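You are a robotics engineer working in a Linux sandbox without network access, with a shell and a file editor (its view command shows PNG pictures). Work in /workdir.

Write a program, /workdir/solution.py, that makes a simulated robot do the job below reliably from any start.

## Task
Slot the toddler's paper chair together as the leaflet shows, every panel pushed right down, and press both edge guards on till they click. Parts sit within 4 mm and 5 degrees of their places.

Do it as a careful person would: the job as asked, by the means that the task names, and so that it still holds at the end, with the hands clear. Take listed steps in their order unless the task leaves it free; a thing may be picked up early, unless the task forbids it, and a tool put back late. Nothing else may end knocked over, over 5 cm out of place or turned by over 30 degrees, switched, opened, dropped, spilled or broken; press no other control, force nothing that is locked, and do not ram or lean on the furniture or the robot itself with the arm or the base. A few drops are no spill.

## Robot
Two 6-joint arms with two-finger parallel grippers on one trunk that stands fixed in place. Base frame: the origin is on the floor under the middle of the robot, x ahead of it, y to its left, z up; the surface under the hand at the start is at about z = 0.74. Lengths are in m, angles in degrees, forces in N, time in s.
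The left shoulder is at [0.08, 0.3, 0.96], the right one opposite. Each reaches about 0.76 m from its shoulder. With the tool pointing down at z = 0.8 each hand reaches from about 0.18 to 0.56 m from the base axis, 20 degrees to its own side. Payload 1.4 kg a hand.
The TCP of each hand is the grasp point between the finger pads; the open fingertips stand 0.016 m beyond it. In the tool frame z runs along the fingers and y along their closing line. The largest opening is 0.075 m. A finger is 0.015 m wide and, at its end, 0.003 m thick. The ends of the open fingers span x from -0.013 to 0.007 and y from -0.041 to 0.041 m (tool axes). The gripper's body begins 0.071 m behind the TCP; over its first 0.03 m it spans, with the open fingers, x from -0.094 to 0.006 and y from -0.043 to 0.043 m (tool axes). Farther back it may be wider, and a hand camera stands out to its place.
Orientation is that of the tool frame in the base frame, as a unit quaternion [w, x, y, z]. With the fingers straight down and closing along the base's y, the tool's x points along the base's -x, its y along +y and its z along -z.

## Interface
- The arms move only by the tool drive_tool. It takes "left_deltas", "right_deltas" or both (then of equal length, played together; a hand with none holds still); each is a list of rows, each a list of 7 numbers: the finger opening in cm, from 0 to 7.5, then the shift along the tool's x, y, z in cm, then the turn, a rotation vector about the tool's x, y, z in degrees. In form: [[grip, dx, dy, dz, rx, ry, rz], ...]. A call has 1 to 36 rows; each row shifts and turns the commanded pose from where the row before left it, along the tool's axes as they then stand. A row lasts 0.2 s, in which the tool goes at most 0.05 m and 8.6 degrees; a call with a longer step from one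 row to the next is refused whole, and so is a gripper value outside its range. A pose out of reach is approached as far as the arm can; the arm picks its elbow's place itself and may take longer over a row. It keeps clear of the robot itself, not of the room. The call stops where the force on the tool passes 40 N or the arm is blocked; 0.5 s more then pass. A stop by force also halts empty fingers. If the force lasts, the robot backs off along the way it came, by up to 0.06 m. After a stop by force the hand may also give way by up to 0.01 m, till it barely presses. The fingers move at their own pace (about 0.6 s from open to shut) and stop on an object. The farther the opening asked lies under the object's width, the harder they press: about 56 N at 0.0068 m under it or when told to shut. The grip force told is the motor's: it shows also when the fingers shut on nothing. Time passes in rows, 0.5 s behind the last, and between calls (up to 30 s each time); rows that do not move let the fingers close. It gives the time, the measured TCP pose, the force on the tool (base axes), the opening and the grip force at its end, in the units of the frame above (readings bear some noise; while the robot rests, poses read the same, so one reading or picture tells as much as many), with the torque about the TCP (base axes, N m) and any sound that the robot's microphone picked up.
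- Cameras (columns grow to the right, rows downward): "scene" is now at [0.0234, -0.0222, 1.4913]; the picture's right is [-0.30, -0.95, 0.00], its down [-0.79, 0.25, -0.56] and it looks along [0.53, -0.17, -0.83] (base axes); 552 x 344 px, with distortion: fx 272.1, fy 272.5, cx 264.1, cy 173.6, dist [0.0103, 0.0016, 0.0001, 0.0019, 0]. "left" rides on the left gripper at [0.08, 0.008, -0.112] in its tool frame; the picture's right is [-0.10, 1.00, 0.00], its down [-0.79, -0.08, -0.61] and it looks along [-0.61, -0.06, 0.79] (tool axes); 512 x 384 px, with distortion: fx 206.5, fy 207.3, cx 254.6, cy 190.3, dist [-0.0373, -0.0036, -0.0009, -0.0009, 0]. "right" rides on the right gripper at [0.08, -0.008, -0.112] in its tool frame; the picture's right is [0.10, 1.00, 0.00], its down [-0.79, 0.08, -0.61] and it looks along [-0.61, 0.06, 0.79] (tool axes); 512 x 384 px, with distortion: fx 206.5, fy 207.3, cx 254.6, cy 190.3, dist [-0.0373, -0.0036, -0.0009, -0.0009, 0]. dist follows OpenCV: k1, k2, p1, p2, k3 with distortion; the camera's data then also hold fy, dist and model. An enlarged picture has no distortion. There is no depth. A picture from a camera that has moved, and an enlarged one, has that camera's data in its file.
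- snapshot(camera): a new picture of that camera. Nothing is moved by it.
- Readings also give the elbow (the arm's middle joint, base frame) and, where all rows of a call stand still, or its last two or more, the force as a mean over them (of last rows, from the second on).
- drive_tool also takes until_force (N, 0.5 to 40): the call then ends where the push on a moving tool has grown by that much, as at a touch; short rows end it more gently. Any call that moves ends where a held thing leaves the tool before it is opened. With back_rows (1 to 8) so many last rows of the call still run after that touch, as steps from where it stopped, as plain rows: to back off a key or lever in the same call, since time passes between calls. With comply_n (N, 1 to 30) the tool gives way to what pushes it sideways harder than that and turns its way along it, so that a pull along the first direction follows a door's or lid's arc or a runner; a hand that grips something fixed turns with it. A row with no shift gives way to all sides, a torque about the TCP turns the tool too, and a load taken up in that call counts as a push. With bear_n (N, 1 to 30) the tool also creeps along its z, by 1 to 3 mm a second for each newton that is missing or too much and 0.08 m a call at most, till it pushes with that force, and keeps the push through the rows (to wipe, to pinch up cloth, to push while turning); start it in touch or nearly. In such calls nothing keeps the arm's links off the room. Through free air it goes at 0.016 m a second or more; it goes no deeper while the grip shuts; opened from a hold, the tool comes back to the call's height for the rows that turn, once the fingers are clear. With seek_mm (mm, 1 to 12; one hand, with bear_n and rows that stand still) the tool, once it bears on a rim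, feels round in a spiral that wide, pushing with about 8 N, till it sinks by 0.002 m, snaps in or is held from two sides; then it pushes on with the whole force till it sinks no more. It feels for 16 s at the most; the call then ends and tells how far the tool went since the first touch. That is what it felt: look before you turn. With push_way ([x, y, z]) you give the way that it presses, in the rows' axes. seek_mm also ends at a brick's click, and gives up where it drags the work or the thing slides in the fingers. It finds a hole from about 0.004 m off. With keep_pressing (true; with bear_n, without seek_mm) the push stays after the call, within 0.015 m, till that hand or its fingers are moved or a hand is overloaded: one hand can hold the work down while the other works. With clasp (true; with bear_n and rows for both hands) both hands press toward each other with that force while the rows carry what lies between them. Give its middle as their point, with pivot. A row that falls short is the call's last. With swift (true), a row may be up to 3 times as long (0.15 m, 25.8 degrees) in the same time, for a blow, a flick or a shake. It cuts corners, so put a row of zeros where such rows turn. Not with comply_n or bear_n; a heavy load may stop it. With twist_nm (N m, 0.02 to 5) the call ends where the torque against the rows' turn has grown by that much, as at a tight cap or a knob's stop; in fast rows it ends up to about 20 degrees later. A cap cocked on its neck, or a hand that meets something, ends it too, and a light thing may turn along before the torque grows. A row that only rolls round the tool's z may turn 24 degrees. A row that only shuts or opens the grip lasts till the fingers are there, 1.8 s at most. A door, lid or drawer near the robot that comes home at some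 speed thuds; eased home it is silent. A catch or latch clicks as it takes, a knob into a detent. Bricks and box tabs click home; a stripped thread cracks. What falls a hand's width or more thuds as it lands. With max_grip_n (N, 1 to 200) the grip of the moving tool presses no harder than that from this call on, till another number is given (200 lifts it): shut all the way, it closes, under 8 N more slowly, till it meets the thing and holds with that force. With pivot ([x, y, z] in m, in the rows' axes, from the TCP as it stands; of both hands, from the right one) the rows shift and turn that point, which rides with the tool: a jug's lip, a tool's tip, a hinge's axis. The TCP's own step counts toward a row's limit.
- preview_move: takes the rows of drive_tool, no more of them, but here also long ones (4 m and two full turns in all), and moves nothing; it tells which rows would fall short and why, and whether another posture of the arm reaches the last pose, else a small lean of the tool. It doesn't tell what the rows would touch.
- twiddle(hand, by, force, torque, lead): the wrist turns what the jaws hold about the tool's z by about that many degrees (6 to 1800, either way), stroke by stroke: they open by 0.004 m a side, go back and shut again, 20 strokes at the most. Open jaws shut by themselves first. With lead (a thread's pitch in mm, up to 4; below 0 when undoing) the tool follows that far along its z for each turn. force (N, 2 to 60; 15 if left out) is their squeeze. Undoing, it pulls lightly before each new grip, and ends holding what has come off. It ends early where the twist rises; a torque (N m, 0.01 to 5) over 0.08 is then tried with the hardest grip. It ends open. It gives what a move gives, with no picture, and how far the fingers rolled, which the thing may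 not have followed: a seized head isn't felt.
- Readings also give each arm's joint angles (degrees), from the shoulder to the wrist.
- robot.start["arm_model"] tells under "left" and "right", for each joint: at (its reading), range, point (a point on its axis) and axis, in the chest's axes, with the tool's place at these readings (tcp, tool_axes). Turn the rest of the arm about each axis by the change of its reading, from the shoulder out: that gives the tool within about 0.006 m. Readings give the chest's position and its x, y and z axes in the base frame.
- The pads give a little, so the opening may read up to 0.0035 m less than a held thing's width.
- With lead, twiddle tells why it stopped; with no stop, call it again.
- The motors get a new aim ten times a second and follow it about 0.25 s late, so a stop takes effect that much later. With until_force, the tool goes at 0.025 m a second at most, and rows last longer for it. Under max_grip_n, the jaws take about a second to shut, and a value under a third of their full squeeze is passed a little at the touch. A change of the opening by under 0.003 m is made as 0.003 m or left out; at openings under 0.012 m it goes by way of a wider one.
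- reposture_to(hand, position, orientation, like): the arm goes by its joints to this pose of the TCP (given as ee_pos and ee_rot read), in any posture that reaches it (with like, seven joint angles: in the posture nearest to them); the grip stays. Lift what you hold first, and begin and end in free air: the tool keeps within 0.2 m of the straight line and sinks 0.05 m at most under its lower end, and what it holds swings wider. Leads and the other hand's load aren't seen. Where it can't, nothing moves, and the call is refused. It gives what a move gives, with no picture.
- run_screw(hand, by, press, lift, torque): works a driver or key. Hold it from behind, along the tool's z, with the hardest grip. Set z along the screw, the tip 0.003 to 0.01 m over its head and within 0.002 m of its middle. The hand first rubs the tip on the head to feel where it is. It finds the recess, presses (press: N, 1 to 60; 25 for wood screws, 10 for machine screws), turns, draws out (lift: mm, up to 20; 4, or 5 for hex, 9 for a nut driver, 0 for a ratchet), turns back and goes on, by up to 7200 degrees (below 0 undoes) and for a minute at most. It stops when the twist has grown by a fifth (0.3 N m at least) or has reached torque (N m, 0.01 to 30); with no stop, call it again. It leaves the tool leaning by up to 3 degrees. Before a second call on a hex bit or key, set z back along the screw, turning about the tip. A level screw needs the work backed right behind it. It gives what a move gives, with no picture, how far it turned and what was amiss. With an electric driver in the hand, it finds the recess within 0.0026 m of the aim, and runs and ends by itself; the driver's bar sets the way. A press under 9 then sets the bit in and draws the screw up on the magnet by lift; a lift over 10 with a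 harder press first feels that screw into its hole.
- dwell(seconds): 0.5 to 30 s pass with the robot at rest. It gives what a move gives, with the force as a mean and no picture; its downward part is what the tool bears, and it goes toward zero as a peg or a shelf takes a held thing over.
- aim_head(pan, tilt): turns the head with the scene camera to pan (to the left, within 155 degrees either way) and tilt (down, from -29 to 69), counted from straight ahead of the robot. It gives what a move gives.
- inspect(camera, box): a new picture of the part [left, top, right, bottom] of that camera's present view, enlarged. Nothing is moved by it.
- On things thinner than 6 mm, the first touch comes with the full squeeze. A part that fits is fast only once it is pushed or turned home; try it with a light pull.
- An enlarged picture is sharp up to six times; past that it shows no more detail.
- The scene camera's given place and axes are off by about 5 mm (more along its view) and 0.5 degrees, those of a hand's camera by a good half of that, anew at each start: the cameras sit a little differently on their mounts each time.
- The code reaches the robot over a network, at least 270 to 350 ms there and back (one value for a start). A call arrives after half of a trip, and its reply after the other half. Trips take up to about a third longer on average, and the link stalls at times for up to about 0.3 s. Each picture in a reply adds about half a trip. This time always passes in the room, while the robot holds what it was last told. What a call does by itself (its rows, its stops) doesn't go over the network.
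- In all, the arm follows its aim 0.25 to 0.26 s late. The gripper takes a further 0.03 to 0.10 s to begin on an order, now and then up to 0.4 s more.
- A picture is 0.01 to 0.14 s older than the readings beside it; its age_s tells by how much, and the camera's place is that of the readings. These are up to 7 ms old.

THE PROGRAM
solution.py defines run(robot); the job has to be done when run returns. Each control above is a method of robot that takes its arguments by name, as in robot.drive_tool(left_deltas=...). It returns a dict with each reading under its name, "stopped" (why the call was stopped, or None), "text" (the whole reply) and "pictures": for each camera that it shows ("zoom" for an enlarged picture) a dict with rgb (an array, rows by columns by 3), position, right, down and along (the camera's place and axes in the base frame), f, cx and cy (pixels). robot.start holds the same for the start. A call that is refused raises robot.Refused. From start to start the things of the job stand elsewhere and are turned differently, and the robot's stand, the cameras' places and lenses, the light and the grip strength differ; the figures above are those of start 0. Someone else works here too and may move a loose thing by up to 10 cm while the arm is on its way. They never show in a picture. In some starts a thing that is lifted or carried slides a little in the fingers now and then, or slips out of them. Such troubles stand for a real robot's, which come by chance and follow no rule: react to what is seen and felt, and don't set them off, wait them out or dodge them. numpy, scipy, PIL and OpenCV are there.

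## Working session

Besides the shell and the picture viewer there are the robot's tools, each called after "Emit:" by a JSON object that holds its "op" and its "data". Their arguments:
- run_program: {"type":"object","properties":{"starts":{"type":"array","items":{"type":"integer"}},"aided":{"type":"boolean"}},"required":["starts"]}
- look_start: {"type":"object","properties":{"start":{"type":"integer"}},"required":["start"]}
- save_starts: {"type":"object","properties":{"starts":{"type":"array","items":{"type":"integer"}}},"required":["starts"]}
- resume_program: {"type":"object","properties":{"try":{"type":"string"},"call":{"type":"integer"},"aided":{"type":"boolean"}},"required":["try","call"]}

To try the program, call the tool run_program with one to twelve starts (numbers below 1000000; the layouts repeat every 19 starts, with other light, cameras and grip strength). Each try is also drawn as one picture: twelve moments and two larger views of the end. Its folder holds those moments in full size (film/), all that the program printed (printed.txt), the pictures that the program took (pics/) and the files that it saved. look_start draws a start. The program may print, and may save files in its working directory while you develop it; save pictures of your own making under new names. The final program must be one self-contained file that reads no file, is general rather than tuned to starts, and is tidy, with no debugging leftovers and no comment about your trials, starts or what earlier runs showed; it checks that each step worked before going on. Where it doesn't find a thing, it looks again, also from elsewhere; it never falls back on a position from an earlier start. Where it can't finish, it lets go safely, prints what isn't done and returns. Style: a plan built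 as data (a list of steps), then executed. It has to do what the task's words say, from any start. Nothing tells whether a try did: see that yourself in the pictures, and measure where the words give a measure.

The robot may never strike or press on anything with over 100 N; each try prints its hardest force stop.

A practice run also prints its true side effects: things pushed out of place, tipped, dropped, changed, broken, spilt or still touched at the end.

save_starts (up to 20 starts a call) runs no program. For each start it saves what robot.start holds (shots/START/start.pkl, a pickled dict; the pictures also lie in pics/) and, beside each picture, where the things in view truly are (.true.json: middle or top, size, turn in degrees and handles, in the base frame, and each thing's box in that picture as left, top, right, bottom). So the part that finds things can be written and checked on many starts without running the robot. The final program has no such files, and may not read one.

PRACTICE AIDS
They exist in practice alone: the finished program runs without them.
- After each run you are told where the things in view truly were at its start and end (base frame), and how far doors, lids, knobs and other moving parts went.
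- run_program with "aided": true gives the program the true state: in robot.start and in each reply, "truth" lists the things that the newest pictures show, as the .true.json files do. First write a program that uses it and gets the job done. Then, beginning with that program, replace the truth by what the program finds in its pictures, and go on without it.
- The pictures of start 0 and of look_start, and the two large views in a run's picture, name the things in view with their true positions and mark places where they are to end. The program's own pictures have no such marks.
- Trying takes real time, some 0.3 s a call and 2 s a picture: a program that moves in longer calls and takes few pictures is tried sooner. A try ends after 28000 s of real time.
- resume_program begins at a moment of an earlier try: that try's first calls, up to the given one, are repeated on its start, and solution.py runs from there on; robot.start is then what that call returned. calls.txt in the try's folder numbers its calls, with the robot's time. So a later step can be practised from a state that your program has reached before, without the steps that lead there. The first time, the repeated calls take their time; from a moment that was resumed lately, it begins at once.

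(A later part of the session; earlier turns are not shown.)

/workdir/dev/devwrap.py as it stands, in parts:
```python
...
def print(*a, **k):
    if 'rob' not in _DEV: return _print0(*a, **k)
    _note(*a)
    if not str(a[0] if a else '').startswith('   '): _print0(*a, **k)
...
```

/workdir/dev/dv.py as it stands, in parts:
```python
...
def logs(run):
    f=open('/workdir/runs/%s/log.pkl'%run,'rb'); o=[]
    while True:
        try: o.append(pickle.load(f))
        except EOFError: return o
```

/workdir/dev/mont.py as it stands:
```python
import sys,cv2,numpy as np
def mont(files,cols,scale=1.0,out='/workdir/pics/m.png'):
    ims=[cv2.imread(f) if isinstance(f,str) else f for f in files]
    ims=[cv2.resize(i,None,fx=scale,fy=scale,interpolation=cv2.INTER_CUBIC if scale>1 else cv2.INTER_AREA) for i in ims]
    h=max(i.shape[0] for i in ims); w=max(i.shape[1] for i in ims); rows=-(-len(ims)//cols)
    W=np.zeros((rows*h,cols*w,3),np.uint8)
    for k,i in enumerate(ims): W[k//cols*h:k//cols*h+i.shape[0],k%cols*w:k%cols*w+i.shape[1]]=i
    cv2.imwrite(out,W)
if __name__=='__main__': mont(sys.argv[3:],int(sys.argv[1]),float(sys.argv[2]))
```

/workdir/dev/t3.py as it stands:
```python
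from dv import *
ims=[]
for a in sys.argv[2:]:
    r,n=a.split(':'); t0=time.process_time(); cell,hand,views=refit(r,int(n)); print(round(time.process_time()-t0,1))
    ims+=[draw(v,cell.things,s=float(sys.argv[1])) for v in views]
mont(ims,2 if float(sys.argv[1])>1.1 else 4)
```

```bash
cd /workdir/dev; cat > t22.py <<'E'
from dv import *
run=sys.argv[1]; a,b=map(int,sys.argv[2:4]); side=sys.argv[4] if len(sys.argv)>4 else 'right'
for n,name,k,r,cmd in logs(run):
    if a<=n<=b:
        print(n,name,{x:(len(y) if 'deltas' in x else y) for x,y in k.items()},'grip',k.get(side+'_deltas',[[None]])[-1][0],'t',r.get('clock'),np.array(r.get(side+'_ee_pos',[0])),'F',r.get(side+'_contact_force'),'op',r.get(side+'_opening'),r.get(side+'_gripper_force'),r.get('stopped'))
        if r.get('truth') and len(sys.argv)>5:
            for t in r['truth']:
                if sys.argv[5] in t['name']: print('      ',t['name'],t['centre'],t.get('yaw'),t.get('tilt'))
E
python3 t22.py 016_start54 200 276 right chan | cut -c1-210
```

```text
200 snapshot {'camera': 'right'} grip None t None [0] F None op None None None
       seat channel [0.474, -0.103, 0.771] -173.0 12
       seat channel [0.499, -0.223, 0.775] 1.0 0
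       seat channel [0.501, -0.295, 0.775] 1.0 0
       seat channel [0.502, -0.367, 0.775] 1.0 0
201 inspect {'camera': 'scene', 'box': [220, 152, 372, 247]} grip None t None [0] F None op None None None
       seat channel [0.474, -0.103, 0.771] -173.0 12
       seat channel [0.499, -0.223, 0.775] 1.0 0
       seat channel [0.501, -0.295, 0.775] 1.0 0
       seat channel [0.502, -0.367, 0.775] 1.0 0
202 drive_tool {'right_deltas': 2, 'until_force': 14} grip 6.3 t 324.2 [ 0.401 -0.106  0.795] F [-0.4, 0.6, 0.6] op 0.063 0.0 None
       seat channel [0.474, -0.103, 0.771] -173.0 12
       seat channel [0.499, -0.223, 0.775] 1.0 0
       seat channel [0.501, -0.295, 0.775] 1.0 0
       seat channel [0.502, -0.367, 0.775] 1.0 0
203 drive_tool {'right_deltas': 1} grip 6.3 t 325.3 [ 0.401 -0.107  0.792] F [1.3, 1.4, 0.0] op 0.063 0.1 None
       seat channel [0.474, -0.103, 0.771] -173.0 12
       seat channel [0.499, -0.223, 0.775] 1.0 0
       seat channel [0.501, -0.295, 0.775] 1.0 0
       seat channel [0.502, -0.367, 0.775] 1.0 0
204 drive_tool {'right_deltas': 1, 'max_grip_n': 30} grip 0.0 t 327.0 [ 0.401 -0.108  0.792] F [-0.4, 0.7, 0.7] op 0.05 28.0 None
       seat channel [0.474, -0.101, 0.771] -174.0 12
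       seat channel [0.499, -0.223, 0.775] 1.0 0
       seat channel [0.501, -0.295, 0.775] 1.0 0
       seat channel [0.502, -0.367, 0.775] 1.0 0
205 drive_tool {'right_deltas': 1} grip 6.3 t 328.2 [ 0.401 -0.108  0.792] F [0.9, 0.7, -0.1] op 0.063 0.1 None
       seat channel [0.474, -0.101, 0.771] -174.0 12
       seat channel [0.499, -0.223, 0.775] 1.0 0
       seat channel [0.501, -0.295, 0.775] 1.0 0
       seat channel [0.502, -0.367, 0.775] 1.0 0
206 drive_tool {'right_deltas': 4, 'until_force': 20} grip 6.3 t 331.6 [ 0.4   -0.107  0.85 ] F [-0.8, -1.5, -0.3] op 0.063 0.0 None
       seat channel [0.474, -0.101, 0.771] -174.0 12
       seat channel [0.499, -0.223, 0.775] 1.0 0
       seat channel [0.501, -0.295, 0.775] 1.0 0
       seat channel [0.502, -0.367, 0.775] 1.0 0
207 drive_tool {'right_deltas': 15} grip 6.3 t 335.4 [ 0.201 -0.603  1.014] F [1.1, -0.9, 0.2] op 0.063 0.0 None
       seat channel [0.474, -0.101, 0.771] -174.0 12
       seat channel [0.499, -0.223, 0.775] 1.0 0
       seat channel [0.501, -0.295, 0.775] 1.0 0
       seat channel [0.502, -0.367, 0.775] 1.0 0
208 aim_head {'pan': 0, 'tilt': 53} grip None t 336.8 [ 0.201 -0.603  1.014] F [-0.1, 0.0, -0.3] op 0.063 0.1 None
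       seat channel [0.474, -0.101, 0.771] -174.0 12
       seat channel [0.499, -0.223, 0.775] 1.0 0
       seat channel [0.501, -0.295, 0.775] 1.0 0
       seat channel [0.502, -0.367, 0.775] 1.0 0
209 snapshot {'camera': 'scene'} grip None t None [0] F None op None None None
       seat channel [0.474, -0.101, 0.771] -174.0 12
       seat channel [0.499, -0.223, 0.775] 1.0 0
       seat channel [0.501, -0.295, 0.775] 1.0 0
       seat channel [0.502, -0.367, 0.775] 1.0 0
210 inspect {'camera': 'scene', 'box': [81, 99, 354, 270]} grip None t None [0] F None op None None None
       seat channel [0.474, -0.101, 0.771] -174.0 12
       seat channel [0.499, -0.223, 0.775] 1.0 0
       seat channel [0.501, -0.295, 0.775] 1.0 0
       seat channel [0.502, -0.367, 0.775] 1.0 0
211 inspect {'camera': 'scene', 'box': [63, 144, 214, 238]} grip None t None [0] F None op None None None
       seat channel [0.474, -0.101, 0.771] -174.0 12
       seat channel [0.499, -0.223, 0.775] 1.0 0
       seat channel [0.501, -0.295, 0.775] 1.0 0
       seat channel [0.502, -0.367, 0.775] 1.0 0
212 inspect {'camera': 'scene', 'box': [257, 148, 403, 239]} grip None t None [0] F None op None None None
       seat channel [0.474, -0.101, 0.771] -174.0 12
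       seat channel [0.499, -0.223, 0.775] 1.0 0
       seat channel [0.501, -0.295, 0.775] 1.0 0
       seat channel [0.502, -0.367, 0.775] 1.0 0
213 inspect {'camera': 'scene', 'box': [278, 146, 423, 236]} grip None t None [0] F None op None None None
       seat channel [0.474, -0.101, 0.771] -174.0 12
       seat channel [0.499, -0.223, 0.775] 1.0 0
       seat channel [0.501, -0.295, 0.775] 1.0 0
       seat channel [0.502, -0.367, 0.775] 1.0 0
214 inspect {'camera': 'scene', 'box': [298, 146, 444, 237]} grip None t None [0] F None op None None None
       seat channel [0.474, -0.101, 0.771] -174.0 12
       seat channel [0.499, -0.223, 0.775] 1.0 0
       seat channel [0.501, -0.295, 0.775] 1.0 0
       seat channel [0.502, -0.367, 0.775] 1.0 0
215 inspect {'camera': 'scene', 'box': [219, 152, 371, 247]} grip None t None [0] F None op None None None
       seat channel [0.474, -0.101, 0.771] -174.0 12
       seat channel [0.499, -0.223, 0.775] 1.0 0
       seat channel [0.501, -0.295, 0.775] 1.0 0
       seat channel [0.502, -0.367, 0.775] 1.0 0
216 drive_tool {'right_deltas': 16} grip 6.3 t 347.7 [ 0.415 -0.101  0.858] F [0.6, -0.7, 0.2] op 0.063 0.2 None
       seat channel [0.474, -0.101, 0.771] -174.0 12
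       seat channel [0.499, -0.223, 0.775] 1.0 0
       seat channel [0.501, -0.295, 0.775] 1.0 0
       seat channel [0.502, -0.367, 0.775] 1.0 0
217 snapshot {'camera': 'right'} grip None t None [0] F None op None None None
       seat channel [0.474, -0.101, 0.771] -174.0 12
       seat channel [0.499, -0.223, 0.775] 1.0 0
       seat channel [0.501, -0.295, 0.775] 1.0 0
       seat channel [0.502, -0.367, 0.775] 1.0 0
218 inspect {'camera': 'scene', 'box': [219, 152, 371, 247]} grip None t None [0] F None op None None None
       seat channel [0.474, -0.101, 0.771] -174.0 12
       seat channel [0.499, -0.223, 0.775] 1.0 0
       seat channel [0.501, -0.295, 0.775] 1.0 0
       seat channel [0.502, -0.367, 0.775] 1.0 0
219 drive_tool {'right_deltas': 2} grip 6.3 t 350.8 [ 0.417 -0.102  0.836] F [-0.6, -0.1, -0.2] op 0.063 0.1 None
       seat channel [0.474, -0.101, 0.771] -174.0 12
       seat channel [0.499, -0.223, 0.775] 1.0 0
       seat channel [0.501, -0.295, 0.775] 1.0 0
       seat channel [0.502, -0.367, 0.775] 1.0 0
220 drive_tool {'right_deltas': 1} grip 6.3 t 351.9 [ 0.417 -0.101  0.831] F [-0.2, -0.3, 0.1] op 0.063 0.1 None
       seat channel [0.474, -0.101, 0.771] -174.0 12
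       seat channel [0.499, -0.223, 0.775] 1.0 0
       seat channel [0.501, -0.295, 0.775] 1.0 0
       seat channel [0.502, -0.367, 0.775] 1.0 0
221 snapshot {'camera': 'right'} grip None t None [0] F None op None None None
       seat channel [0.474, -0.101, 0.771] -174.0 12
       seat channel [0.499, -0.223, 0.775] 1.0 0
       seat channel [0.501, -0.295, 0.775] 1.0 0
       seat channel [0.502, -0.367, 0.775] 1.0 0
222 inspect {'camera': 'scene', 'box': [219, 152, 371, 247]} grip None t None [0] F None op None None None
       seat channel [0.474, -0.101, 0.771] -174.0 12
       seat channel [0.499, -0.223, 0.775] 1.0 0
       seat channel [0.501, -0.295, 0.775] 1.0 0
       seat channel [0.502, -0.367, 0.775] 1.0 0
223 drive_tool {'right_deltas': 2, 'until_force': 14} grip 6.3 t 356.1 [ 0.418 -0.102  0.793] F [-0.8, 0.2, 0.0] op 0.063 0.0 None
       seat channel [0.474, -0.101, 0.771] -174.0 12
       seat channel [0.499, -0.223, 0.775] 1.0 0
       seat channel [0.501, -0.295, 0.775] 1.0 0
       seat channel [0.502, -0.367, 0.775] 1.0 0
224 drive_tool {'right_deltas': 1} grip 6.3 t 357.1 [ 0.417 -0.103  0.791] F [-0.1, 0.3, -0.1] op 0.063 0.1 None
       seat channel [0.474, -0.101, 0.771] -174.0 12
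       seat channel [0.499, -0.223, 0.775] 1.0 0
       seat channel [0.501, -0.295, 0.775] 1.0 0
       seat channel [0.502, -0.367, 0.775] 1.0 0
225 drive_tool {'right_deltas': 1, 'max_grip_n': 30} grip 0.0 t 358.8 [ 0.417 -0.103  0.792] F [-0.6, 0.9, 0.4] op 0.049 27.9 None
       seat channel [0.474, -0.1, 0.771] -174.0 12
       seat channel [0.499, -0.223, 0.775] 1.0 0
       seat channel [0.501, -0.295, 0.775] 1.0 0
       seat channel [0.502, -0.367, 0.775] 1.0 0
226 drive_tool {'right_deltas': 4} grip 0.0 t 360.5 [ 0.415 -0.104  0.889] F [-0.6, 0.0, -0.2] op 0.049 28.2 None
       seat channel [0.472, -0.101, 0.867] -175.0 13
       seat channel [0.499, -0.223, 0.775] 1.0 0
       seat channel [0.501, -0.295, 0.775] 1.0 0
       seat channel [0.502, -0.367, 0.775] 1.0 0
227 snapshot {'camera': 'right'} grip None t None [0] F None op None None None
       seat channel [0.472, -0.101, 0.867] -175.0 13
       seat channel [0.499, -0.223, 0.775] 1.0 0
       seat channel [0.501, -0.295, 0.775] 1.0 0
       seat channel [0.502, -0.367, 0.775] 1.0 0
228 inspect {'camera': 'scene', 'box': [219, 134, 380, 235]} grip None t None [0] F None op None None None
       seat channel [0.472, -0.101, 0.867] -175.0 13
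       seat channel [0.499, -0.223, 0.775] 1.0 0
       seat channel [0.501, -0.295, 0.775] 1.0 0
       seat channel [0.502, -0.367, 0.775] 1.0 0
229 drive_tool {'right_deltas': 15} grip 0.0 t 367.7 [0.297 0.032 0.994] F [-1.6, -1.4, -1.4] op 0.049 27.8 None
       seat channel [0.292, 0.094, 0.965] -88.0 1
       seat channel [0.499, -0.223, 0.775] 1.0 0
       seat channel [0.501, -0.295, 0.775] 1.0 0
       seat channel [0.502, -0.367, 0.775] 1.0 0
230 snapshot {'camera': 'right'} grip None t None [0] F None op None None None
       seat channel [0.292, 0.094, 0.965] -88.0 1
       seat channel [0.499, -0.223, 0.775] 1.0 0
       seat channel [0.501, -0.295, 0.775] 1.0 0
       seat channel [0.502, -0.367, 0.775] 1.0 0
231 inspect {'camera': 'scene', 'box': [142, 155, 305, 257]} grip None t None [0] F None op None None None
       seat channel [0.292, 0.094, 0.965] -88.0 1
       seat channel [0.499, -0.223, 0.775] 1.0 0
       seat channel [0.501, -0.295, 0.775] 1.0 0
       seat channel [0.502, -0.367, 0.775] 1.0 0
232 drive_tool {'right_deltas': 2} grip 0.0 t 371.1 [0.307 0.031 0.965] F [-1.2, -0.2, -0.3] op 0.049 27.2 None
       seat channel [0.301, 0.094, 0.936] -88.0 0
       seat channel [0.499, -0.223, 0.775] 1.0 0
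       seat channel [0.501, -0.295, 0.775] 1.0 0
       seat channel [0.502, -0.367, 0.775] 1.0 0
233 drive_tool {'right_deltas': 1} grip 0.0 t 372.1 [0.307 0.031 0.963] F [-0.2, -0.1, -0.2] op 0.049 27.9 None
       seat channel [0.301, 0.094, 0.935] -87.0 0
       seat channel [0.499, -0.223, 0.775] 1.0 0
       seat channel [0.501, -0.295, 0.775] 1.0 0
       seat channel [0.502, -0.367, 0.775] 1.0 0
234 snapshot {'camera': 'right'} grip None t None [0] F None op None None None
       seat channel [0.301, 0.094, 0.935] -87.0 0
       seat channel [0.499, -0.223, 0.775] 1.0 0
       seat channel [0.501, -0.295, 0.775] 1.0 0
       seat channel [0.502, -0.367, 0.775] 1.0 0
235 inspect {'camera': 'scene', 'box': [143, 155, 306, 256]} grip None t None [0] F None op None None None
       seat channel [0.301, 0.094, 0.935] -87.0 0
       seat channel [0.499, -0.223, 0.775] 1.0 0
       seat channel [0.501, -0.295, 0.775] 1.0 0
       seat channel [0.502, -0.367, 0.775] 1.0 0
236 drive_tool {'right_deltas': 1} grip 0.0 t 374.9 [0.308 0.031 0.961] F [0.2, 0.0, -0.2] op 0.049 28.0 None
       seat channel [0.302, 0.094, 0.933] -87.0 1
       seat channel [0.499, -0.223, 0.775] 1.0 0
       seat channel [0.501, -0.295, 0.775] 1.0 0
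       seat channel [0.502, -0.367, 0.775] 1.0 0
237 drive_tool {'right_deltas': 1} grip 0.0 t 375.9 [0.308 0.031 0.963] F [-1.1, -0.5, -0.7] op 0.049 27.6 None
       seat channel [0.302, 0.094, 0.934] -87.0 1
       seat channel [0.499, -0.223, 0.775] 1.0 0
       seat channel [0.501, -0.295, 0.775] 1.0 0
       seat channel [0.502, -0.367, 0.775] 1.0 0
238 drive_tool {'right_deltas': 1} grip 0.0 t 376.9 [0.308 0.032 0.957] F [-0.1, -0.2, 0.1] op 0.049 27.8 None
       seat channel [0.303, 0.094, 0.929] -87.0 0
       seat channel [0.499, -0.223, 0.775] 1.0 0
       seat channel [0.501, -0.295, 0.775] 1.0 0
       seat channel [0.502, -0.367, 0.775] 1.0 0
239 drive_tool {'right_deltas': 2} grip 0.0 t 378.2 [0.309 0.031 0.937] F [-0.6, -0.7, -0.1] op 0.049 27.6 None
       seat channel [0.304, 0.094, 0.909] -88.0 0
       seat channel [0.499, -0.223, 0.775] 1.0 0
       seat channel [0.501, -0.295, 0.775] 1.0 0
       seat channel [0.502, -0.367, 0.775] 1.0 0
240 drive_tool {'right_deltas': 1} grip 0.0 t 379.3 [0.308 0.031 0.929] F [1.3, 0.3, 0.1] op 0.049 27.4 None
       seat channel [0.303, 0.093, 0.9] -87.0 0
       seat channel [0.499, -0.223, 0.775] 1.0 0
       seat channel [0.501, -0.295, 0.775] 1.0 0
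       seat channel [0.502, -0.367, 0.775] 1.0 0
241 drive_tool {'right_deltas': 1} grip 0.0 t 380.3 [0.307 0.031 0.92 ] F [-0.5, 0.1, -0.3] op 0.049 28.3 None
       seat channel [0.302, 0.093, 0.892] -87.0 0
       seat channel [0.499, -0.223, 0.775] 1.0 0
       seat channel [0.501, -0.295, 0.775] 1.0 0
       seat channel [0.502, -0.367, 0.775] 1.0 0
242 drive_tool {'right_deltas': 1} grip 6.1 t 381.6 [0.307 0.031 0.919] F [0.0, -1.0, 0.8] op 0.0608 0.1 None
       seat channel [0.302, 0.094, 0.874] -87.0 0
       seat channel [0.499, -0.223, 0.775] 1.0 0
       seat channel [0.501, -0.295, 0.775] 1.0 0
       seat channel [0.502, -0.367, 0.775] 1.0 0
243 drive_tool {'right_deltas': 3} grip 6.1 t 383.1 [0.308 0.031 0.967] F [0.0, 0.5, -0.7] op 0.0608 0.2 None
       seat channel [0.302, 0.094, 0.874] -87.0 0
       seat channel [0.499, -0.223, 0.775] 1.0 0
       seat channel [0.501, -0.295, 0.775] 1.0 0
       seat channel [0.502, -0.367, 0.775] 1.0 0
244 snapshot {'camera': 'right'} grip None t None [0] F None op None None None
       seat channel [0.302, 0.094, 0.874] -87.0 0
       seat channel [0.499, -0.223, 0.775] 1.0 0
       seat channel [0.501, -0.295, 0.775] 1.0 0
       seat channel [0.502, -0.367, 0.775] 1.0 0
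245 inspect {'camera': 'scene', 'box': [147, 155, 309, 256]} grip None t None [0] F None op None None None
       seat channel [0.302, 0.094, 0.874] -87.0 0
       seat channel [0.499, -0.223, 0.775] 1.0 0
       seat channel [0.501, -0.295, 0.775] 1.0 0
       seat channel [0.502, -0.367, 0.775] 1.0 0
246 drive_tool {'right_deltas': 13} grip 6.3 t 389.1 [ 0.502 -0.223  0.863] F [0.8, -0.5, 0.1] op 0.0641 0.0 None
       seat channel [0.302, 0.094, 0.874] -87.0 0
       seat channel [0.499, -0.223, 0.775] 1.0 0
       seat channel [0.501, -0.295, 0.775] 1.0 0
       seat channel [0.502, -0.367, 0.775] 1.0 0
247 snapshot {'camera': 'right'} grip None t None [0] F None op None None None
       seat channel [0.302, 0.094, 0.874] -87.0 0
       seat channel [0.499, -0.223, 0.775] 1.0 0
       seat channel [0.501, -0.295, 0.775] 1.0 0
       seat channel [0.502, -0.367, 0.775] 1.0 0
248 inspect {'camera': 'scene', 'box': [257, 147, 403, 238]} grip None t None [0] F None op None None None
       seat channel [0.302, 0.094, 0.874] -87.0 0
       seat channel [0.499, -0.223, 0.775] 1.0 0
       seat channel [0.501, -0.295, 0.775] 1.0 0
       seat channel [0.502, -0.367, 0.775] 1.0 0
249 drive_tool {'right_deltas': 2} grip 6.3 t 392.1 [ 0.502 -0.223  0.84 ] F [0.9, 0.2, 1.0] op 0.0641 0.1 None
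       seat channel [0.302, 0.094, 0.874] -87.0 0
       seat channel [0.499, -0.223, 0.775] 1.0 0
       seat channel [0.501, -0.295, 0.775] 1.0 0
       seat channel [0.502, -0.367, 0.775] 1.0 0
250 drive_tool {'right_deltas': 1} grip 6.3 t 393.1 [ 0.501 -0.223  0.837] F [0.0, -0.7, 0.1] op 0.0641 0.0 None
       seat channel [0.302, 0.094, 0.874] -87.0 0
       seat channel [0.499, -0.223, 0.775] 1.0 0
       seat channel [0.501, -0.295, 0.775] 1.0 0
       seat channel [0.502, -0.367, 0.775] 1.0 0
251 snapshot {'camera': 'right'} grip None t None [0] F None op None None None
       seat channel [0.302, 0.094, 0.874] -87.0 0
       seat channel [0.499, -0.223, 0.775] 1.0 0
       seat channel [0.501, -0.295, 0.775] 1.0 0
       seat channel [0.502, -0.367, 0.775] 1.0 0
252 inspect {'camera': 'scene', 'box': [257, 147, 403, 238]} grip None t None [0] F None op None None None
       seat channel [0.302, 0.094, 0.874] -87.0 0
       seat channel [0.499, -0.223, 0.775] 1.0 0
       seat channel [0.501, -0.295, 0.775] 1.0 0
       seat channel [0.502, -0.367, 0.775] 1.0 0
253 drive_tool {'right_deltas': 2, 'until_force': 14} grip 6.3 t 397.2 [ 0.511 -0.22   0.813] F [-1.8, -0.5, 5.1] op 0.0641 0.1 None
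       seat channel [0.302, 0.094, 0.874] -87.0 0
       seat channel [0.502, -0.167, 0.775] 2.0 0
       seat channel [0.501, -0.295, 0.775] 1.0 0
       seat channel [0.502, -0.367, 0.775] 1.0 0
254 drive_tool {'right_deltas': 1} grip 6.3 t 398.3 [ 0.511 -0.22   0.812] F [-2.5, -2.2, 10.8] op 0.0637 0.1 None
       seat channel [0.302, 0.094, 0.874] -87.0 0
       seat channel [0.502, -0.167, 0.775] 2.0 0
       seat channel [0.501, -0.295, 0.775] 1.0 0
       seat channel [0.502, -0.367, 0.775] 1.0 0
255 drive_tool {'right_deltas': 1} grip 6.3 t 399.3 [ 0.51  -0.22   0.811] F [-5.8, -2.7, 14.3] op 0.0641 0.0 None
       seat channel [0.302, 0.094, 0.874] -87.0 0
       seat channel [0.502, -0.167, 0.775] 2.0 0
       seat channel [0.501, -0.295, 0.775] 1.0 0
       seat channel [0.502, -0.367, 0.775] 1.0 0
256 drive_tool {'right_deltas': 1} grip 6.3 t 400.4 [ 0.511 -0.22   0.81 ] F [-5.5, -1.7, 19.0] op 0.0641 0.0 None
       seat channel [0.302, 0.094, 0.874] -87.0 0
       seat channel [0.502, -0.167, 0.775] 2.0 0
       seat channel [0.501, -0.295, 0.775] 1.0 0
       seat channel [0.502, -0.367, 0.775] 1.0 0
257 drive_tool {'right_deltas': 1} grip 6.3 t 401.4 [ 0.511 -0.221  0.81 ] F [-6.2, -2.8, 23.0] op 0.0637 0.1 None
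       seat channel [0.302, 0.094, 0.874] -87.0 0
       seat channel [0.502, -0.167, 0.775] 2.0 0
       seat channel [0.501, -0.295, 0.775] 1.0 0
       seat channel [0.502, -0.367, 0.775] 1.0 0
258 drive_tool {'right_deltas': 1, 'max_grip_n': 30} grip 0.0 t 404.9 [ 0.483 -0.23   0.762] F [1.1, 0.9, 6.0] op 0.0 32.6 None
       seat channel [0.302, 0.094, 0.874] -87.0 0
       seat channel [0.495, -0.18, 0.773] -1.0 90
       seat channel [0.501, -0.295, 0.775] 1.0 0
       seat channel [0.502, -0.367, 0.775] 1.0 0
259 drive_tool {'right_deltas': 1} grip 6.3 t 406.3 [ 0.481 -0.245  0.765] F [0.7, -1.8, 5.7] op 0.0626 0.2 None
       seat channel [0.302, 0.094, 0.874] -87.0 0
       seat channel [0.497, -0.165, 0.773] -4.0 90
       seat channel [0.502, -0.313, 0.775] 5.0 0
       seat channel [0.502, -0.368, 0.775] 2.0 0
260 drive_tool {'right_deltas': 5, 'until_force': 20} grip 6.3 t 410.6 [ 0.481 -0.242  0.822] F [1.3, 1.1, -0.8] op 0.063 0.0 None
       seat channel [0.302, 0.094, 0.874] -87.0 0
       seat channel [0.497, -0.165, 0.773] -4.0 90
       seat channel [0.502, -0.313, 0.775] 5.0 0
       seat channel [0.502, -0.368, 0.775] 2.0 0
261 drive_tool {'right_deltas': 13} grip 6.3 t 414.0 [ 0.201 -0.603  1.012] F [0.1, -1.2, -0.3] op 0.063 0.1 None
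       seat channel [0.302, 0.094, 0.874] -87.0 0
       seat channel [0.497, -0.165, 0.773] -4.0 90
       seat channel [0.502, -0.313, 0.775] 5.0 0
       seat channel [0.502, -0.368, 0.775] 2.0 0
262 aim_head {'pan': 0, 'tilt': 53} grip None t 415.4 [ 0.201 -0.603  1.012] F [0.4, 1.0, 1.4] op 0.063 0.2 None
       seat channel [0.302, 0.094, 0.874] -87.0 0
       seat channel [0.497, -0.165, 0.773] -4.0 90
       seat channel [0.502, -0.313, 0.775] 5.0 0
       seat channel [0.502, -0.368, 0.775] 2.0 0
263 snapshot {'camera': 'scene'} grip None t None [0] F None op None None None
       seat channel [0.302, 0.094, 0.874] -87.0 0
       seat channel [0.497, -0.165, 0.773] -4.0 90
       seat channel [0.502, -0.313, 0.775] 5.0 0
       seat channel [0.502, -0.368, 0.775] 2.0 0
264 inspect {'camera': 'scene', 'box': [82, 99, 355, 270]} grip None t None [0] F None op None None None
       seat channel [0.302, 0.094, 0.874] -87.0 0
       seat channel [0.497, -0.165, 0.773] -4.0 90
       seat channel [0.502, -0.313, 0.775] 5.0 0
       seat channel [0.502, -0.368, 0.775] 2.0 0
265 inspect {'camera': 'scene', 'box': [64, 144, 215, 238]} grip None t None [0] F None op None None None
       seat channel [0.302, 0.094, 0.874] -87.0 0
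       seat channel [0.497, -0.165, 0.773] -4.0 90
       seat channel [0.502, -0.313, 0.775] 5.0 0
       seat channel [0.502, -0.368, 0.775] 2.0 0
266 inspect {'camera': 'scene', 'box': [283, 146, 430, 237]} grip None t None [0] F None op None None None
       seat channel [0.302, 0.094, 0.874] -87.0 0
       seat channel [0.497, -0.165, 0.773] -4.0 90
       seat channel [0.502, -0.313, 0.775] 5.0 0
       seat channel [0.502, -0.368, 0.775] 2.0 0
267 inspect {'camera': 'scene', 'box': [239, 148, 386, 239]} grip None t None [0] F None op None None None
       seat channel [0.302, 0.094, 0.874] -87.0 0
       seat channel [0.497, -0.165, 0.773] -4.0 90
       seat channel [0.502, -0.313, 0.775] 5.0 0
       seat channel [0.502, -0.368, 0.775] 2.0 0
268 inspect {'camera': 'scene', 'box': [298, 146, 444, 237]} grip None t None [0] F None op None None None
       seat channel [0.302, 0.094, 0.874] -87.0 0
       seat channel [0.497, -0.165, 0.773] -4.0 90
       seat channel [0.502, -0.313, 0.775] 5.0 0
       seat channel [0.502, -0.368, 0.775] 2.0 0
269 drive_tool {'right_deltas': 15} grip 6.3 t 425.2 [ 0.497 -0.161  0.857] F [0.1, -0.4, -0.8] op 0.063 0.0 None
       seat channel [0.302, 0.094, 0.874] -87.0 0
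       seat channel [0.497, -0.165, 0.773] -4.0 90
       seat channel [0.502, -0.313, 0.775] 5.0 0
       seat channel [0.502, -0.368, 0.775] 2.0 0
270 snapshot {'camera': 'right'} grip None t None [0] F None op None None None
       seat channel [0.302, 0.094, 0.874] -87.0 0
       seat channel [0.497, -0.165, 0.773] -4.0 90
       seat channel [0.502, -0.313, 0.775] 5.0 0
       seat channel [0.502, -0.368, 0.775] 2.0 0
271 inspect {'camera': 'scene', 'box': [238, 148, 385, 240]} grip None t None [0] F None op None None None
       seat channel [0.302, 0.094, 0.874] -87.0 0
       seat channel [0.497, -0.165, 0.773] -4.0 90
       seat channel [0.502, -0.313, 0.775] 5.0 0
       seat channel [0.502, -0.368, 0.775] 2.0 0
272 drive_tool {'right_deltas': 2} grip 6.3 t 428.4 [ 0.5   -0.162  0.836] F [0.2, 0.1, -0.1] op 0.063 0.1 None
       seat channel [0.302, 0.094, 0.874] -87.0 0
       seat channel [0.497, -0.165, 0.773] -4.0 90
       seat channel [0.502, -0.313, 0.775] 5.0 0
       seat channel [0.502, -0.368, 0.775] 2.0 0
273 snapshot {'camera': 'right'} grip None t None [0] F None op None None None
       seat channel [0.302, 0.094, 0.874] -87.0 0
       seat channel [0.497, -0.165, 0.773] -4.0 90
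       seat channel [0.502, -0.313, 0.775] 5.0 0
       seat channel [0.502, -0.368, 0.775] 2.0 0
274 inspect {'camera': 'scene', 'box': [238, 148, 385, 240]} grip None t None [0] F None op None None None
       seat channel [0.302, 0.094, 0.874] -87.0 0
       seat channel [0.497, -0.165, 0.773] -4.0 90
       seat channel [0.502, -0.313, 0.775] 5.0 0
       seat channel [0.502, -0.368, 0.775] 2.0 0
275 drive_tool {'right_deltas': 3, 'until_force': 14} grip 6.3 t 432.6 [ 0.509 -0.161  0.808] F [-1.8, -0.7, 4.8] op 0.063 0.1 None
       seat channel [0.302, 0.094, 0.874] -87.0 0
       seat channel [0.503, -0.164, 0.773] -4.0 90
       seat channel [0.502, -0.313, 0.775] 5.0 0
       seat channel [0.502, -0.368, 0.775] 2.0 0
276 drive_tool {'right_deltas': 1} grip 6.3 t 433.6 [ 0.508 -0.161  0.807] F [-4.4, 0.3, 11.2] op 0.063 0.1 None
       seat channel [0.302, 0.094, 0.874] -87.0 0
       seat channel [0.503, -0.164, 0.773] -4.0 90
       seat channel [0.502, -0.313, 0.775] 5.0 0
       seat channel [0.502, -0.368, 0.775] 2.0 0
```

```bash
cd /workdir/dev
cat > t23.py <<'E'
from dv import *
for run in sorted(os.listdir('/workdir/runs')):
    if not os.path.exists('/workdir/runs/%s/log.pkl'%run): continue
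    prev=None
    try: L=logs(run)
    except Exception as e: continue
    for l in L:
        n,name,k,r=l[:4]
        T=r.get('truth')
        if not T or name!='drive_tool': continue
        cur=[(t['name'],np.array(t['centre'])) for t in T]
        if prev is not None and len(prev)==len(cur):
            for (a,p),(b,q) in zip(prev,cur):
                d=np.linalg.norm(p-q)
                if a==b and d>.015 and abs(p[2]-q[2])<.006 and p[2]<.83 :
                    print(run,n,a,p,q,'d%.0f'%(d*1e3),'L',pl,'->',r['left_ee_pos'],'R',pr,'->',r['right_ee_pos'])
        prev=cur; pl,pr=r['left_ee_pos'],r['right_ee_pos']
E
python3 t23.py | cut -c1-260 | head -30; tail -12 ../runs/016_start62/notes.txt | cut -c1-200; ls ../runs/016_start62/pics | tail -42 | grep png | tr '\n' ' '
```

```text
011_start25 275 seat channel [ 0.451 -0.367  0.775] [ 0.46  -0.322  0.775] d46 L [0.1785, 0.5904, 0.9926] -> [0.1785, 0.5904, 0.9926] R [0.4457, -0.3699, 0.8724] -> [0.4451, -0.3698, 0.842]
011_start25 276 seat channel [ 0.46  -0.322  0.775] [ 0.467 -0.288  0.775] d35 L [0.1785, 0.5904, 0.9926] -> [0.1785, 0.5904, 0.9926] R [0.4451, -0.3698, 0.842] -> [0.4455, -0.369, 0.8443]
011_start27 274 back slat [0.378 0.417 0.775] [0.375 0.485 0.775] d68 L [0.2647, 0.123, 1.0153] -> [0.2647, 0.1233, 1.0152] R [0.2019, -0.6047, 1.0137] -> [0.3526, 0.0078, 1.0044]
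011_start27 274 edge guard [0.26  0.374 0.757] [0.262 0.326 0.757] d48 L [0.2647, 0.123, 1.0153] -> [0.2647, 0.1233, 1.0152] R [0.2019, -0.6047, 1.0137] -> [0.3526, 0.0078, 1.0044]
014_start39 538 edge guard [0.426 0.259 0.757] [0.423 0.211 0.757] d48 L [0.2051, 0.6032, 1.0155] -> [0.4217, 0.2109, 0.8094] R [0.2032, -0.6008, 1.0139] -> [0.203, -0.6009, 1.0138]
014_start41 568 edge guard [0.245 0.376 0.757] [0.236 0.423 0.755] d48 L [0.2759, 0.5187, 0.8506] -> [0.2771, 0.5212, 0.8349] R [0.2017, -0.6032, 1.0125] -> [0.2019, -0.6032, 1.0125]
014_start41 583 edge guard [0.245 0.375 0.757] [0.236 0.422 0.755] d48 L [0.256, 0.1366, 1.021] -> [0.2559, 0.1365, 1.0209] R [0.244, 0.0305, 1.0285] -> [0.2579, 0.0409, 1.024]
014_start45 233 seat channel [ 0.432 -0.332  0.775] [ 0.449 -0.3    0.775] d36 L [0.2049, 0.5996, 1.0166] -> [0.2048, 0.5996, 1.0166] R [0.4313, -0.3351, 0.8639] -> [0.4324, -0.3339, 0.9203]
014_start45 341 back slat [0.44  0.35  0.775] [0.44  0.316 0.775] d34 L [0.3608, 0.3546, 0.8646] -> [0.3576, 0.3519, 0.8348] R [0.2023, -0.6035, 1.0133] -> [0.2022, -0.6036, 1.0134]
014_start45 341 back slat [0.44  0.316 0.775] [0.44  0.384 0.775] d68 L [0.3608, 0.3546, 0.8646] -> [0.3576, 0.3519, 0.8348] R [0.2023, -0.6035, 1.0133] -> [0.2022, -0.6036, 1.0134]
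014_start45 341 edge guard [0.32  0.278 0.757] [0.294 0.21  0.755] d73 L [0.3608, 0.3546, 0.8646] -> [0.3576, 0.3519, 0.8348] R [0.2023, -0.6035, 1.0133] -> [0.2022, -0.6036, 1.0134]
014_start45 470 edge guard [0.32  0.278 0.757] [0.294 0.21  0.755] d73 L [0.2029, 0.5992, 1.0126] -> [0.3872, 0.3841, 0.8582] R [0.2014, -0.6043, 1.015] -> [0.2012, -0.6045, 1.0151]
014_start45 473 edge guard [0.294 0.21  0.755] [0.32  0.278 0.757] d73 L [0.3872, 0.3841, 0.8582] -> [0.3848, 0.3842, 0.8355] R [0.2012, -0.6045, 1.0151] -> [0.2012, -0.6045, 1.0151]
016_start54 253 seat channel [ 0.499 -0.223  0.775] [ 0.502 -0.167  0.775] d56 L [0.2018, 0.6032, 1.0149] -> [0.2018, 0.6032, 1.0149] R [0.5015, -0.2231, 0.8365] -> [0.5112, -0.2201, 0.8133]
016_start54 259 seat channel [ 0.495 -0.18   0.773] [ 0.497 -0.165  0.773] d15 L [0.2018, 0.6032, 1.0149] -> [0.2018, 0.6032, 1.0149] R [0.4826, -0.2303, 0.7616] -> [0.4812, -0.2447, 0.7646]
016_start54 259 seat channel [ 0.501 -0.295  0.775] [ 0.502 -0.313  0.775] d18 L [0.2018, 0.6032, 1.0149] -> [0.2018, 0.6032, 1.0149] R [0.4826, -0.2303, 0.7616] -> [0.4812, -0.2447, 0.7646]
016_start54 282 seat channel [ 0.516 -0.159  0.773] [ 0.498 -0.173  0.773] d23 L [0.2019, 0.6033, 1.0149] -> [0.2018, 0.6033, 1.0149] R [0.5238, -0.1404, 0.8074] -> [0.523, -0.1419, 0.8652]
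   #### 0 frame
   frame 8.5 [-45.  15.   0.   0.  -0.   4.]
obs 12 l hand 1.8 -7.8 1.6 0.4 -1.4 0.0 | hold  | all 0.78/586 0.86/831 part 0.00/0 0.00/0 | fr 0.2 0.2 0
obs 15 l hand 0.2 0.8 -1.7 0.4 -0.4 0.3 | hold  | all 0.73/966 0.83/1398 part 0.75/365 0.81/550 | fr 0.2 -0.1 
obs 18 l hand -0.7 0.6 0.2 0.0 -0.0 -0.1 | hold  | all 0.74/868 0.84/1321 part 0.75/309 0.82/534 | fr -0.2 0.0 
frame: a channel is not found
frame: a channel is not found
frame: a channel is not found
frame: a channel is not found
Not done: frame, rear bar, front bar, right rib, middle rib, left rib, channel, channel, channel, channel, green slat, yellow slat, red slat, guard, guard, whole chair
TRUE in place 0 worst 0.0 ; off: [' guard [-65 364  15] 19 90']
214_zoom.png 215_zoom.png 216_zoom.png 217_zoom.png 218_zoom.png 221_scene.png 222_zoom.png 223_zoom.png 224_zoom.png 225_zoom.png 226_zoom.png 227_zoom.png 228_zoom.png 229_zoom.png 230_zoom.png 231_zoom.png 232_zoom.png 233_zoom.png 234_zoom.png 235_zoom.png 237_scene.png 
```

```bash
cd /workdir/dev; cat mont.py; python3 - <<'E'
from dv import *
for l in logs('016_start62'):
    if 20<=l[0]<=62 and l[1]!='drive_tool': print(l[0],l[1],l[2])
E
ls ../runs/016_start62/ ../runs/016_start62/pics | grep -v json | head -60 | tr '\n' ' '
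```

```text
import sys,cv2,numpy as np
def mont(files,cols,scale=1.0,out='/workdir/pics/m.png'):
    ims=[cv2.imread(f) if isinstance(f,str) else f for f in files]
    ims=[cv2.resize(i,None,fx=scale,fy=scale,interpolation=cv2.INTER_CUBIC if scale>1 else cv2.INTER_AREA) for i in ims]
    h=max(i.shape[0] for i in ims); w=max(i.shape[1] for i in ims); rows=-(-len(ims)//cols)
    W=np.zeros((rows*h,cols*w,3),np.uint8)
    for k,i in enumerate(ims): W[k//cols*h:k//cols*h+i.shape[0],k%cols*w:k%cols*w+i.shape[1]]=i
    cv2.imwrite(out,W)
if __name__=='__main__': mont(sys.argv[3:],int(sys.argv[1]),float(sys.argv[2]))
26 aim_head {'pan': 0, 'tilt': 53}
27 snapshot {'camera': 'scene'}
28 inspect {'camera': 'scene', 'box': [113, 101, 362, 256]}
29 inspect {'camera': 'scene', 'box': [80, 147, 242, 248]}
30 inspect {'camera': 'scene', 'box': [282, 153, 421, 239]}
31 inspect {'camera': 'scene', 'box': [312, 154, 451, 241]}
32 inspect {'camera': 'scene', 'box': [217, 117, 332, 188]}
33 inspect {'camera': 'scene', 'box': [220, 117, 333, 188]}
34 inspect {'camera': 'scene', 'box': [218, 117, 332, 188]}
35 inspect {'camera': 'scene', 'box': [222, 117, 336, 188]}
36 inspect {'camera': 'scene', 'box': [215, 117, 328, 188]}
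37 inspect {'camera': 'scene', 'box': [219, 123, 331, 193]}
38 inspect {'camera': 'scene', 'box': [217, 121, 326, 189]}
39 inspect {'camera': 'scene', 'box': [215, 129, 338, 205]}
40 inspect {'camera': 'scene', 'box': [223, 117, 337, 188]}
41 inspect {'camera': 'scene', 'box': [211, 128, 333, 204]}
42 aim_head {'pan': -8, 'tilt': 48}
43 snapshot {'camera': 'scene'}
44 inspect {'camera': 'scene', 'box': [82, 123, 346, 288]}
45 inspect {'camera': 'scene', 'box': [49, 179, 219, 285]}
46 inspect {'camera': 'scene', 'box': [261, 166, 398, 252]}
47 inspect {'camera': 'scene', 'box': [292, 165, 427, 249]}
48 inspect {'camera': 'scene', 'box': [196, 138, 309, 209]}
49 inspect {'camera': 'scene', 'box': [194, 139, 309, 211]}
50 inspect {'camera': 'scene', 'box': [193, 142, 309, 214]}
51 inspect {'camera': 'scene', 'box': [196, 138, 310, 209]}
52 inspect {'camera': 'scene', 'box': [192, 139, 305, 209]}
53 inspect {'camera': 'scene', 'box': [193, 149, 315, 225]}
54 inspect {'camera': 'scene', 'box': [193, 144, 306, 215]}
55 inspect {'camera': 'scene', 'box': [193, 141, 303, 210]}
56 inspect {'camera': 'scene', 'box': [188, 149, 310, 225]}
57 inspect {'camera': 'scene', 'box': [194, 139, 306, 209]}
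58 aim_head {'pan': 8, 'tilt': 58}
59 snapshot {'camera': 'scene'}
60 inspect {'camera': 'scene', 'box': [132, 73, 389, 233]}
61 inspect {'camera': 'scene', 'box': [104, 114, 266, 215]}
62 inspect {'camera': 'scene', 'box': [334, 147, 476, 236]}
../runs/016_start62/: calls.txt film film.png log.pkl notes.txt obs012.pkl obs015.pkl obs018.pkl pics printed.txt solution.py  ../runs/016_start62/pics: 000_left.png 000_right.png 000_scene.png 003_scene.png 004_zoom.png 005_zoom.png 006_zoom.png 008_zoom.png 009_zoom.png 010_zoom.png 013_left.png 014_zoom.png 016_left.png 017_zoom.png 020_left.png 021_zoom.png 033_scene.png 034_zoom.png 035_zoom.png 036_zoom.png 037_zoom.png 038_zoom.png 039_zoom.png 041_zoom.png 042_zoom.png 043_zoom.png 044_zoom.png 045_zoom.png 046_zoom.png 047_zoom.png 048_zoom.png 051_scene.png 052_zoom.png 053_zoom.png 054_zoom.png 055_zoom.png 056_zoom.png 058_zoom.png 059_zoom.png 060_zoom.png 061_zoom.png 062_zoom.png 063_zoom.png 064_zoom.png 065_zoom.png 067_zoom.png 
```

```bash
cd /workdir/dev; P=../runs/016_start62/pics; python3 mont.py 2 1.5 $P/003_scene.png $P/033_scene.png $P/034_zoom.png $P/038_zoom.png
```

```text
(no output)
```

View /workdir/pics/m.png

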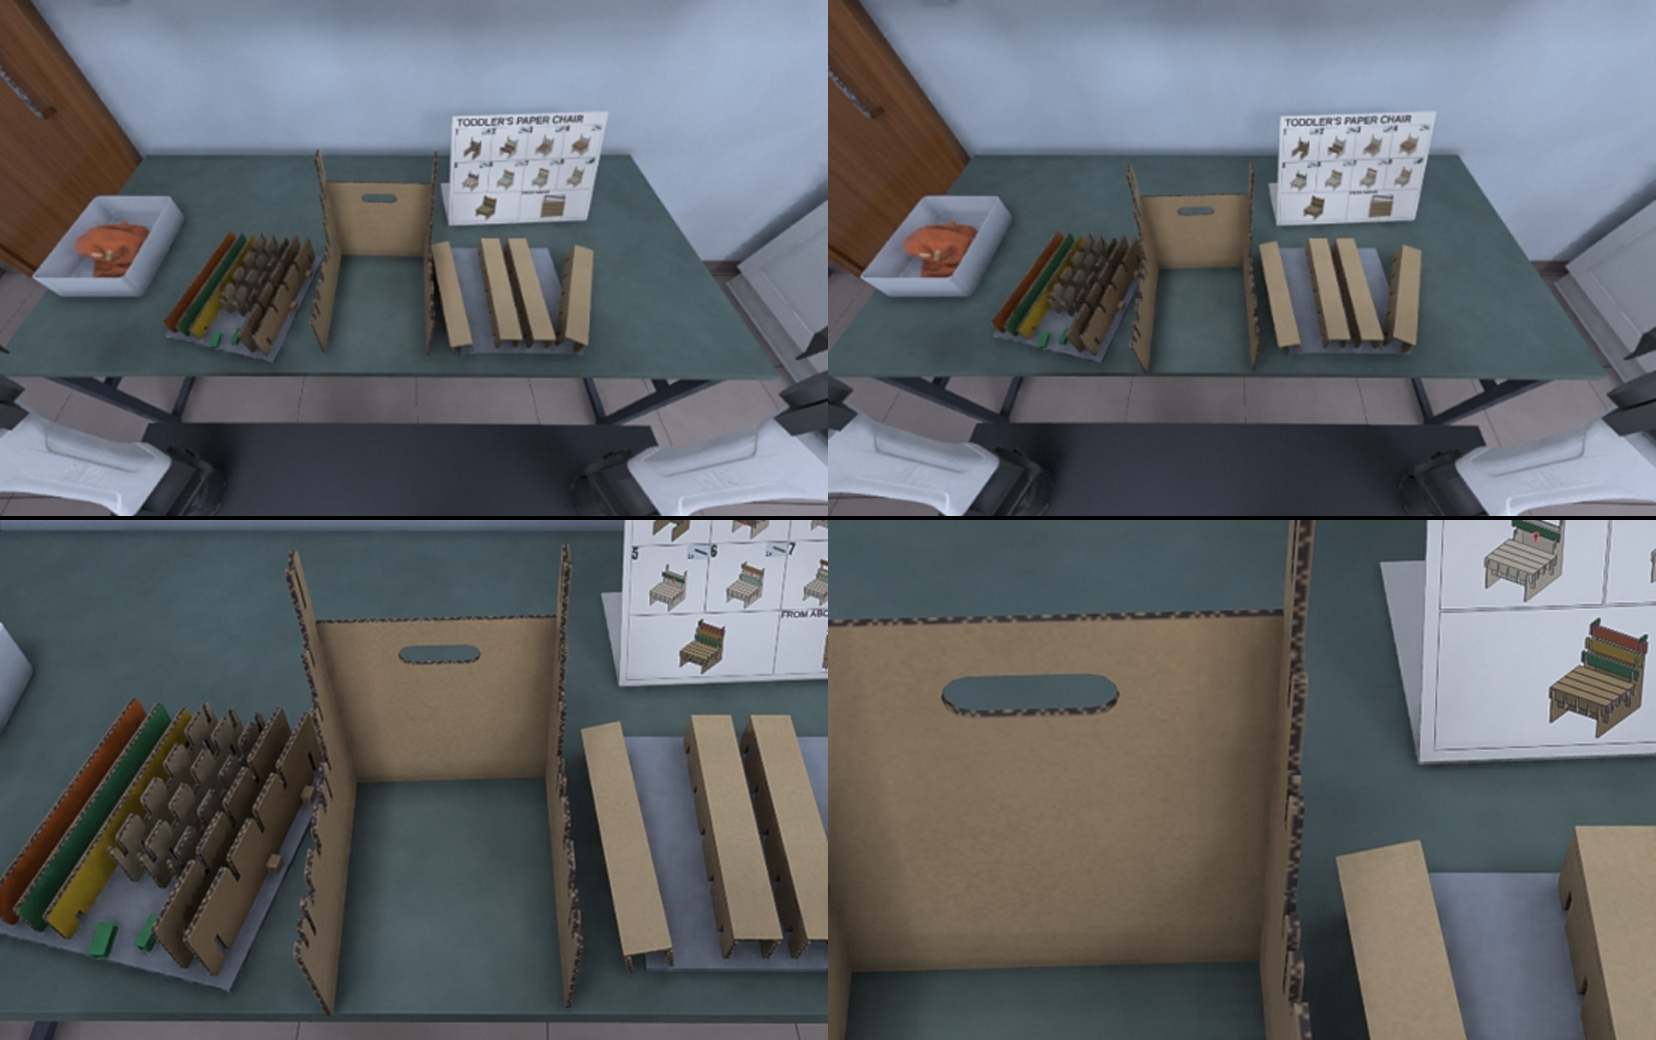

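```bash
cd /workdir/dev; grep -n "" ../runs/016_start66/notes.txt | sed -n '/#### 10/,$p' | head -36 | cut -c1-200; python3 t3.py 1.3 016_start66:396 016_start66:404
```

```text
157:   #### 10 green slat
158:   edge grip 12.0 [0. 0. 0.] [ 0.    0.94 -0.34]
159:obs 363 l hand 0.8 -4.6 -1.3 0.2 -0.6 -0.6 | hold  | all 0.85/422 0.93/604 part 0.83/52 0.92/112 | fr -0.5 -0.4
160:obs 367 l hand -0.7 -1.4 0.4 0.2 -0.1 0.1 | hold  | all 0.81/377 0.93/551 part 0.83/48 0.89/85 | fr 0.4 -0.0 
161:obs 377 l hand 1.0 -0.6 -0.2 0.0 -0.0 -0.0 | hold -1.7 1.4 -0.2 -0.2 -0.1 -0.1 | all 0.85/343 0.90/343 part 0.82/49 0.88/83 | fr -0.1 0.1 
162:obs 380 l hand 5.5 1.2 2.1 0.2 0.5 0.5 | hold -0.0 0.0 -0.7 -0.3 -0.1 -0.3 | all 0.85/401 0.87/134 part 0.84/49 0.81/64 | fr 0.2 0.9 -
163:obs 383 r hand 2.6 -8.8 -3.4 -0.1 0.2 0.8 | hold  | all 0.77/434 0.85/139 part 0.93/84 0.84/57 | fr 0.0 -0.3 
164:obs 387 r hand 1.0 -0.6 -0.1 0.2 0.1 0.1 | hold  | all 0.76/386 0.81/124 part 0.96/83 0.79/43 | fr 0.0 0.0 -
165:   watch left [-10. 182.  86.] [ 17.   8.  95.  43.  38. -78.] 0.2 20
166:obs 396 l hand 0.2 1.9 3.3 -0.1 -1.0 0.0 | hold  | all 0.77/1227 0.84/707 part 0.10/30 0.34/53 | fr 0.0 -0.2 
167:   measured 0.83 ['0.81/16', '0.94/16', '0.80/51']
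168:obs 404 l hand 0.2 0.0 -0.0 -0.0 -0.0 -0.0 | hold  | all 0.77/1177 0.86/670 part 0.47/53 0.74/50 | fr 0.1 -0.1 
169:   measured 0.75 ['0.65/17', '0.79/29', '0.76/50']
170:   lowered 50 [ 0.   0.6 50.1 -0.2 -0.2 -0.2]
171:   lowered 30 [ 1.  -0.1 29.4 -0.2  0.1  0.2]
172:   lowered 14 [-1.3  1.1 16.   0.1  0.2  0.1]
173:   loose [-1.   1.4 15.8  0.2  0.2  0.1]
174:obs 418 l hand 0.2 0.4 0.4 0.1 0.0 -0.1 | hold  | all 0.72/1093 0.73/551 part 0.31/131 0.10/91 | fr 0.8 -0.1 
175:   measured 0.82 ['0.82/65', '0.73/94', '0.91/95']
176:   seated 0.82 [-7.4  0.7 16.5 -0.3 -0.3 -0.1]
177:obs 422 r hand 7.8 1.7 -1.2 -0.3 0.5 -0.2 | hold  | all 0.72/549 0.88/816 part 0.00/0 0.00/0 | fr -0.1 0.1 
178:obs 427 r hand 1.2 -0.9 -0.0 -0.0 -0.0 0.1 | hold  | all 0.72/517 0.88/805 part 0.00/0 0.00/0 | fr -0.0 0.1 
179:   watch left [-10. 182.  86.] [ 17.   8.  95.  45.  39. -78.] 0.2 20
180:obs 440 l hand 0.8 0.5 -0.5 -0.1 0.0 -0.1 | hold  | all 0.74/1212 0.77/857 part 0.33/139 0.08/110 | fr 0.0 -0.2 
181:   measured 0.84 ['0.83/64', '0.78/96', '0.90/115']
182:   seated 0.84 [-7.4 -0.  16.6 -0.2 -0.3 -0.1]
183:obs 444 r hand -0.3 -0.2 0.5 0.0 -0.1 0.0 | hold  | all 0.73/534 0.89/813 part 0.00/0 0.00/0 | fr 0.0 0.2 -
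184:obs 448 r hand 0.3 -0.9 0.1 0.0 0.0 0.1 | hold  | all 0.71/515 0.88/808 part 0.00/0 0.00/0 | fr -0.0 0.0 
185:   watch left [-10. 182.  86.] [ 17.   8.  95.  45.  39. -78.] 0.2 20
186:obs 462 l hand 0.4 -0.0 0.1 0.0 -0.0 -0.0 | hold  | all 0.77/1238 0.77/854 part 0.57/159 0.06/110 | fr 0.2 -0.2 
187:   measured 0.85 ['0.86/64', '0.78/96', '0.89/113']
188:   seated 0.85 [-7.4 -1.1 16.5 -0.1 -0.3 -0.1]
189:obs 466 r hand -0.1 0.4 0.3 -0.0 -0.1 -0.0 | hold  | all 0.73/542 0.89/806 part 0.00/0 0.00/0 | fr 0.0 0.2 0
190:obs 470 r hand 0.5 -0.3 0.2 -0.0 0.1 0.0 | hold  | all 0.72/520 0.90/801 part 0.00/0 0.00/0 | fr -0.0 0.0 
191:   watch left [-10. 182.  86.] [ 17.   8.  95.  45.  39. -78.] 0.2 20
192:obs 480 l hand -0.1 0.3 0.0 -0.0 0.0 -0.0 | hold  | all 0.76/1249 0.76/857 part 0.50/155 0.05/110 | fr -0.0 -0.2
016_start66 396 0.2 1.9 3.3 -0.1 -1.0 0.0 [array([  0.73, 656.  ]), array([  0.81, 571.  ]), array([  0.84, 707.  ])]
1.2
016_start66 404 0.2 0.0 -0.0 -0.0 -0.0 -0.0 [array([  0.73, 637.  ]), array([  0.81, 540.  ]), array([  0.86, 670.  ])]
1.2
```

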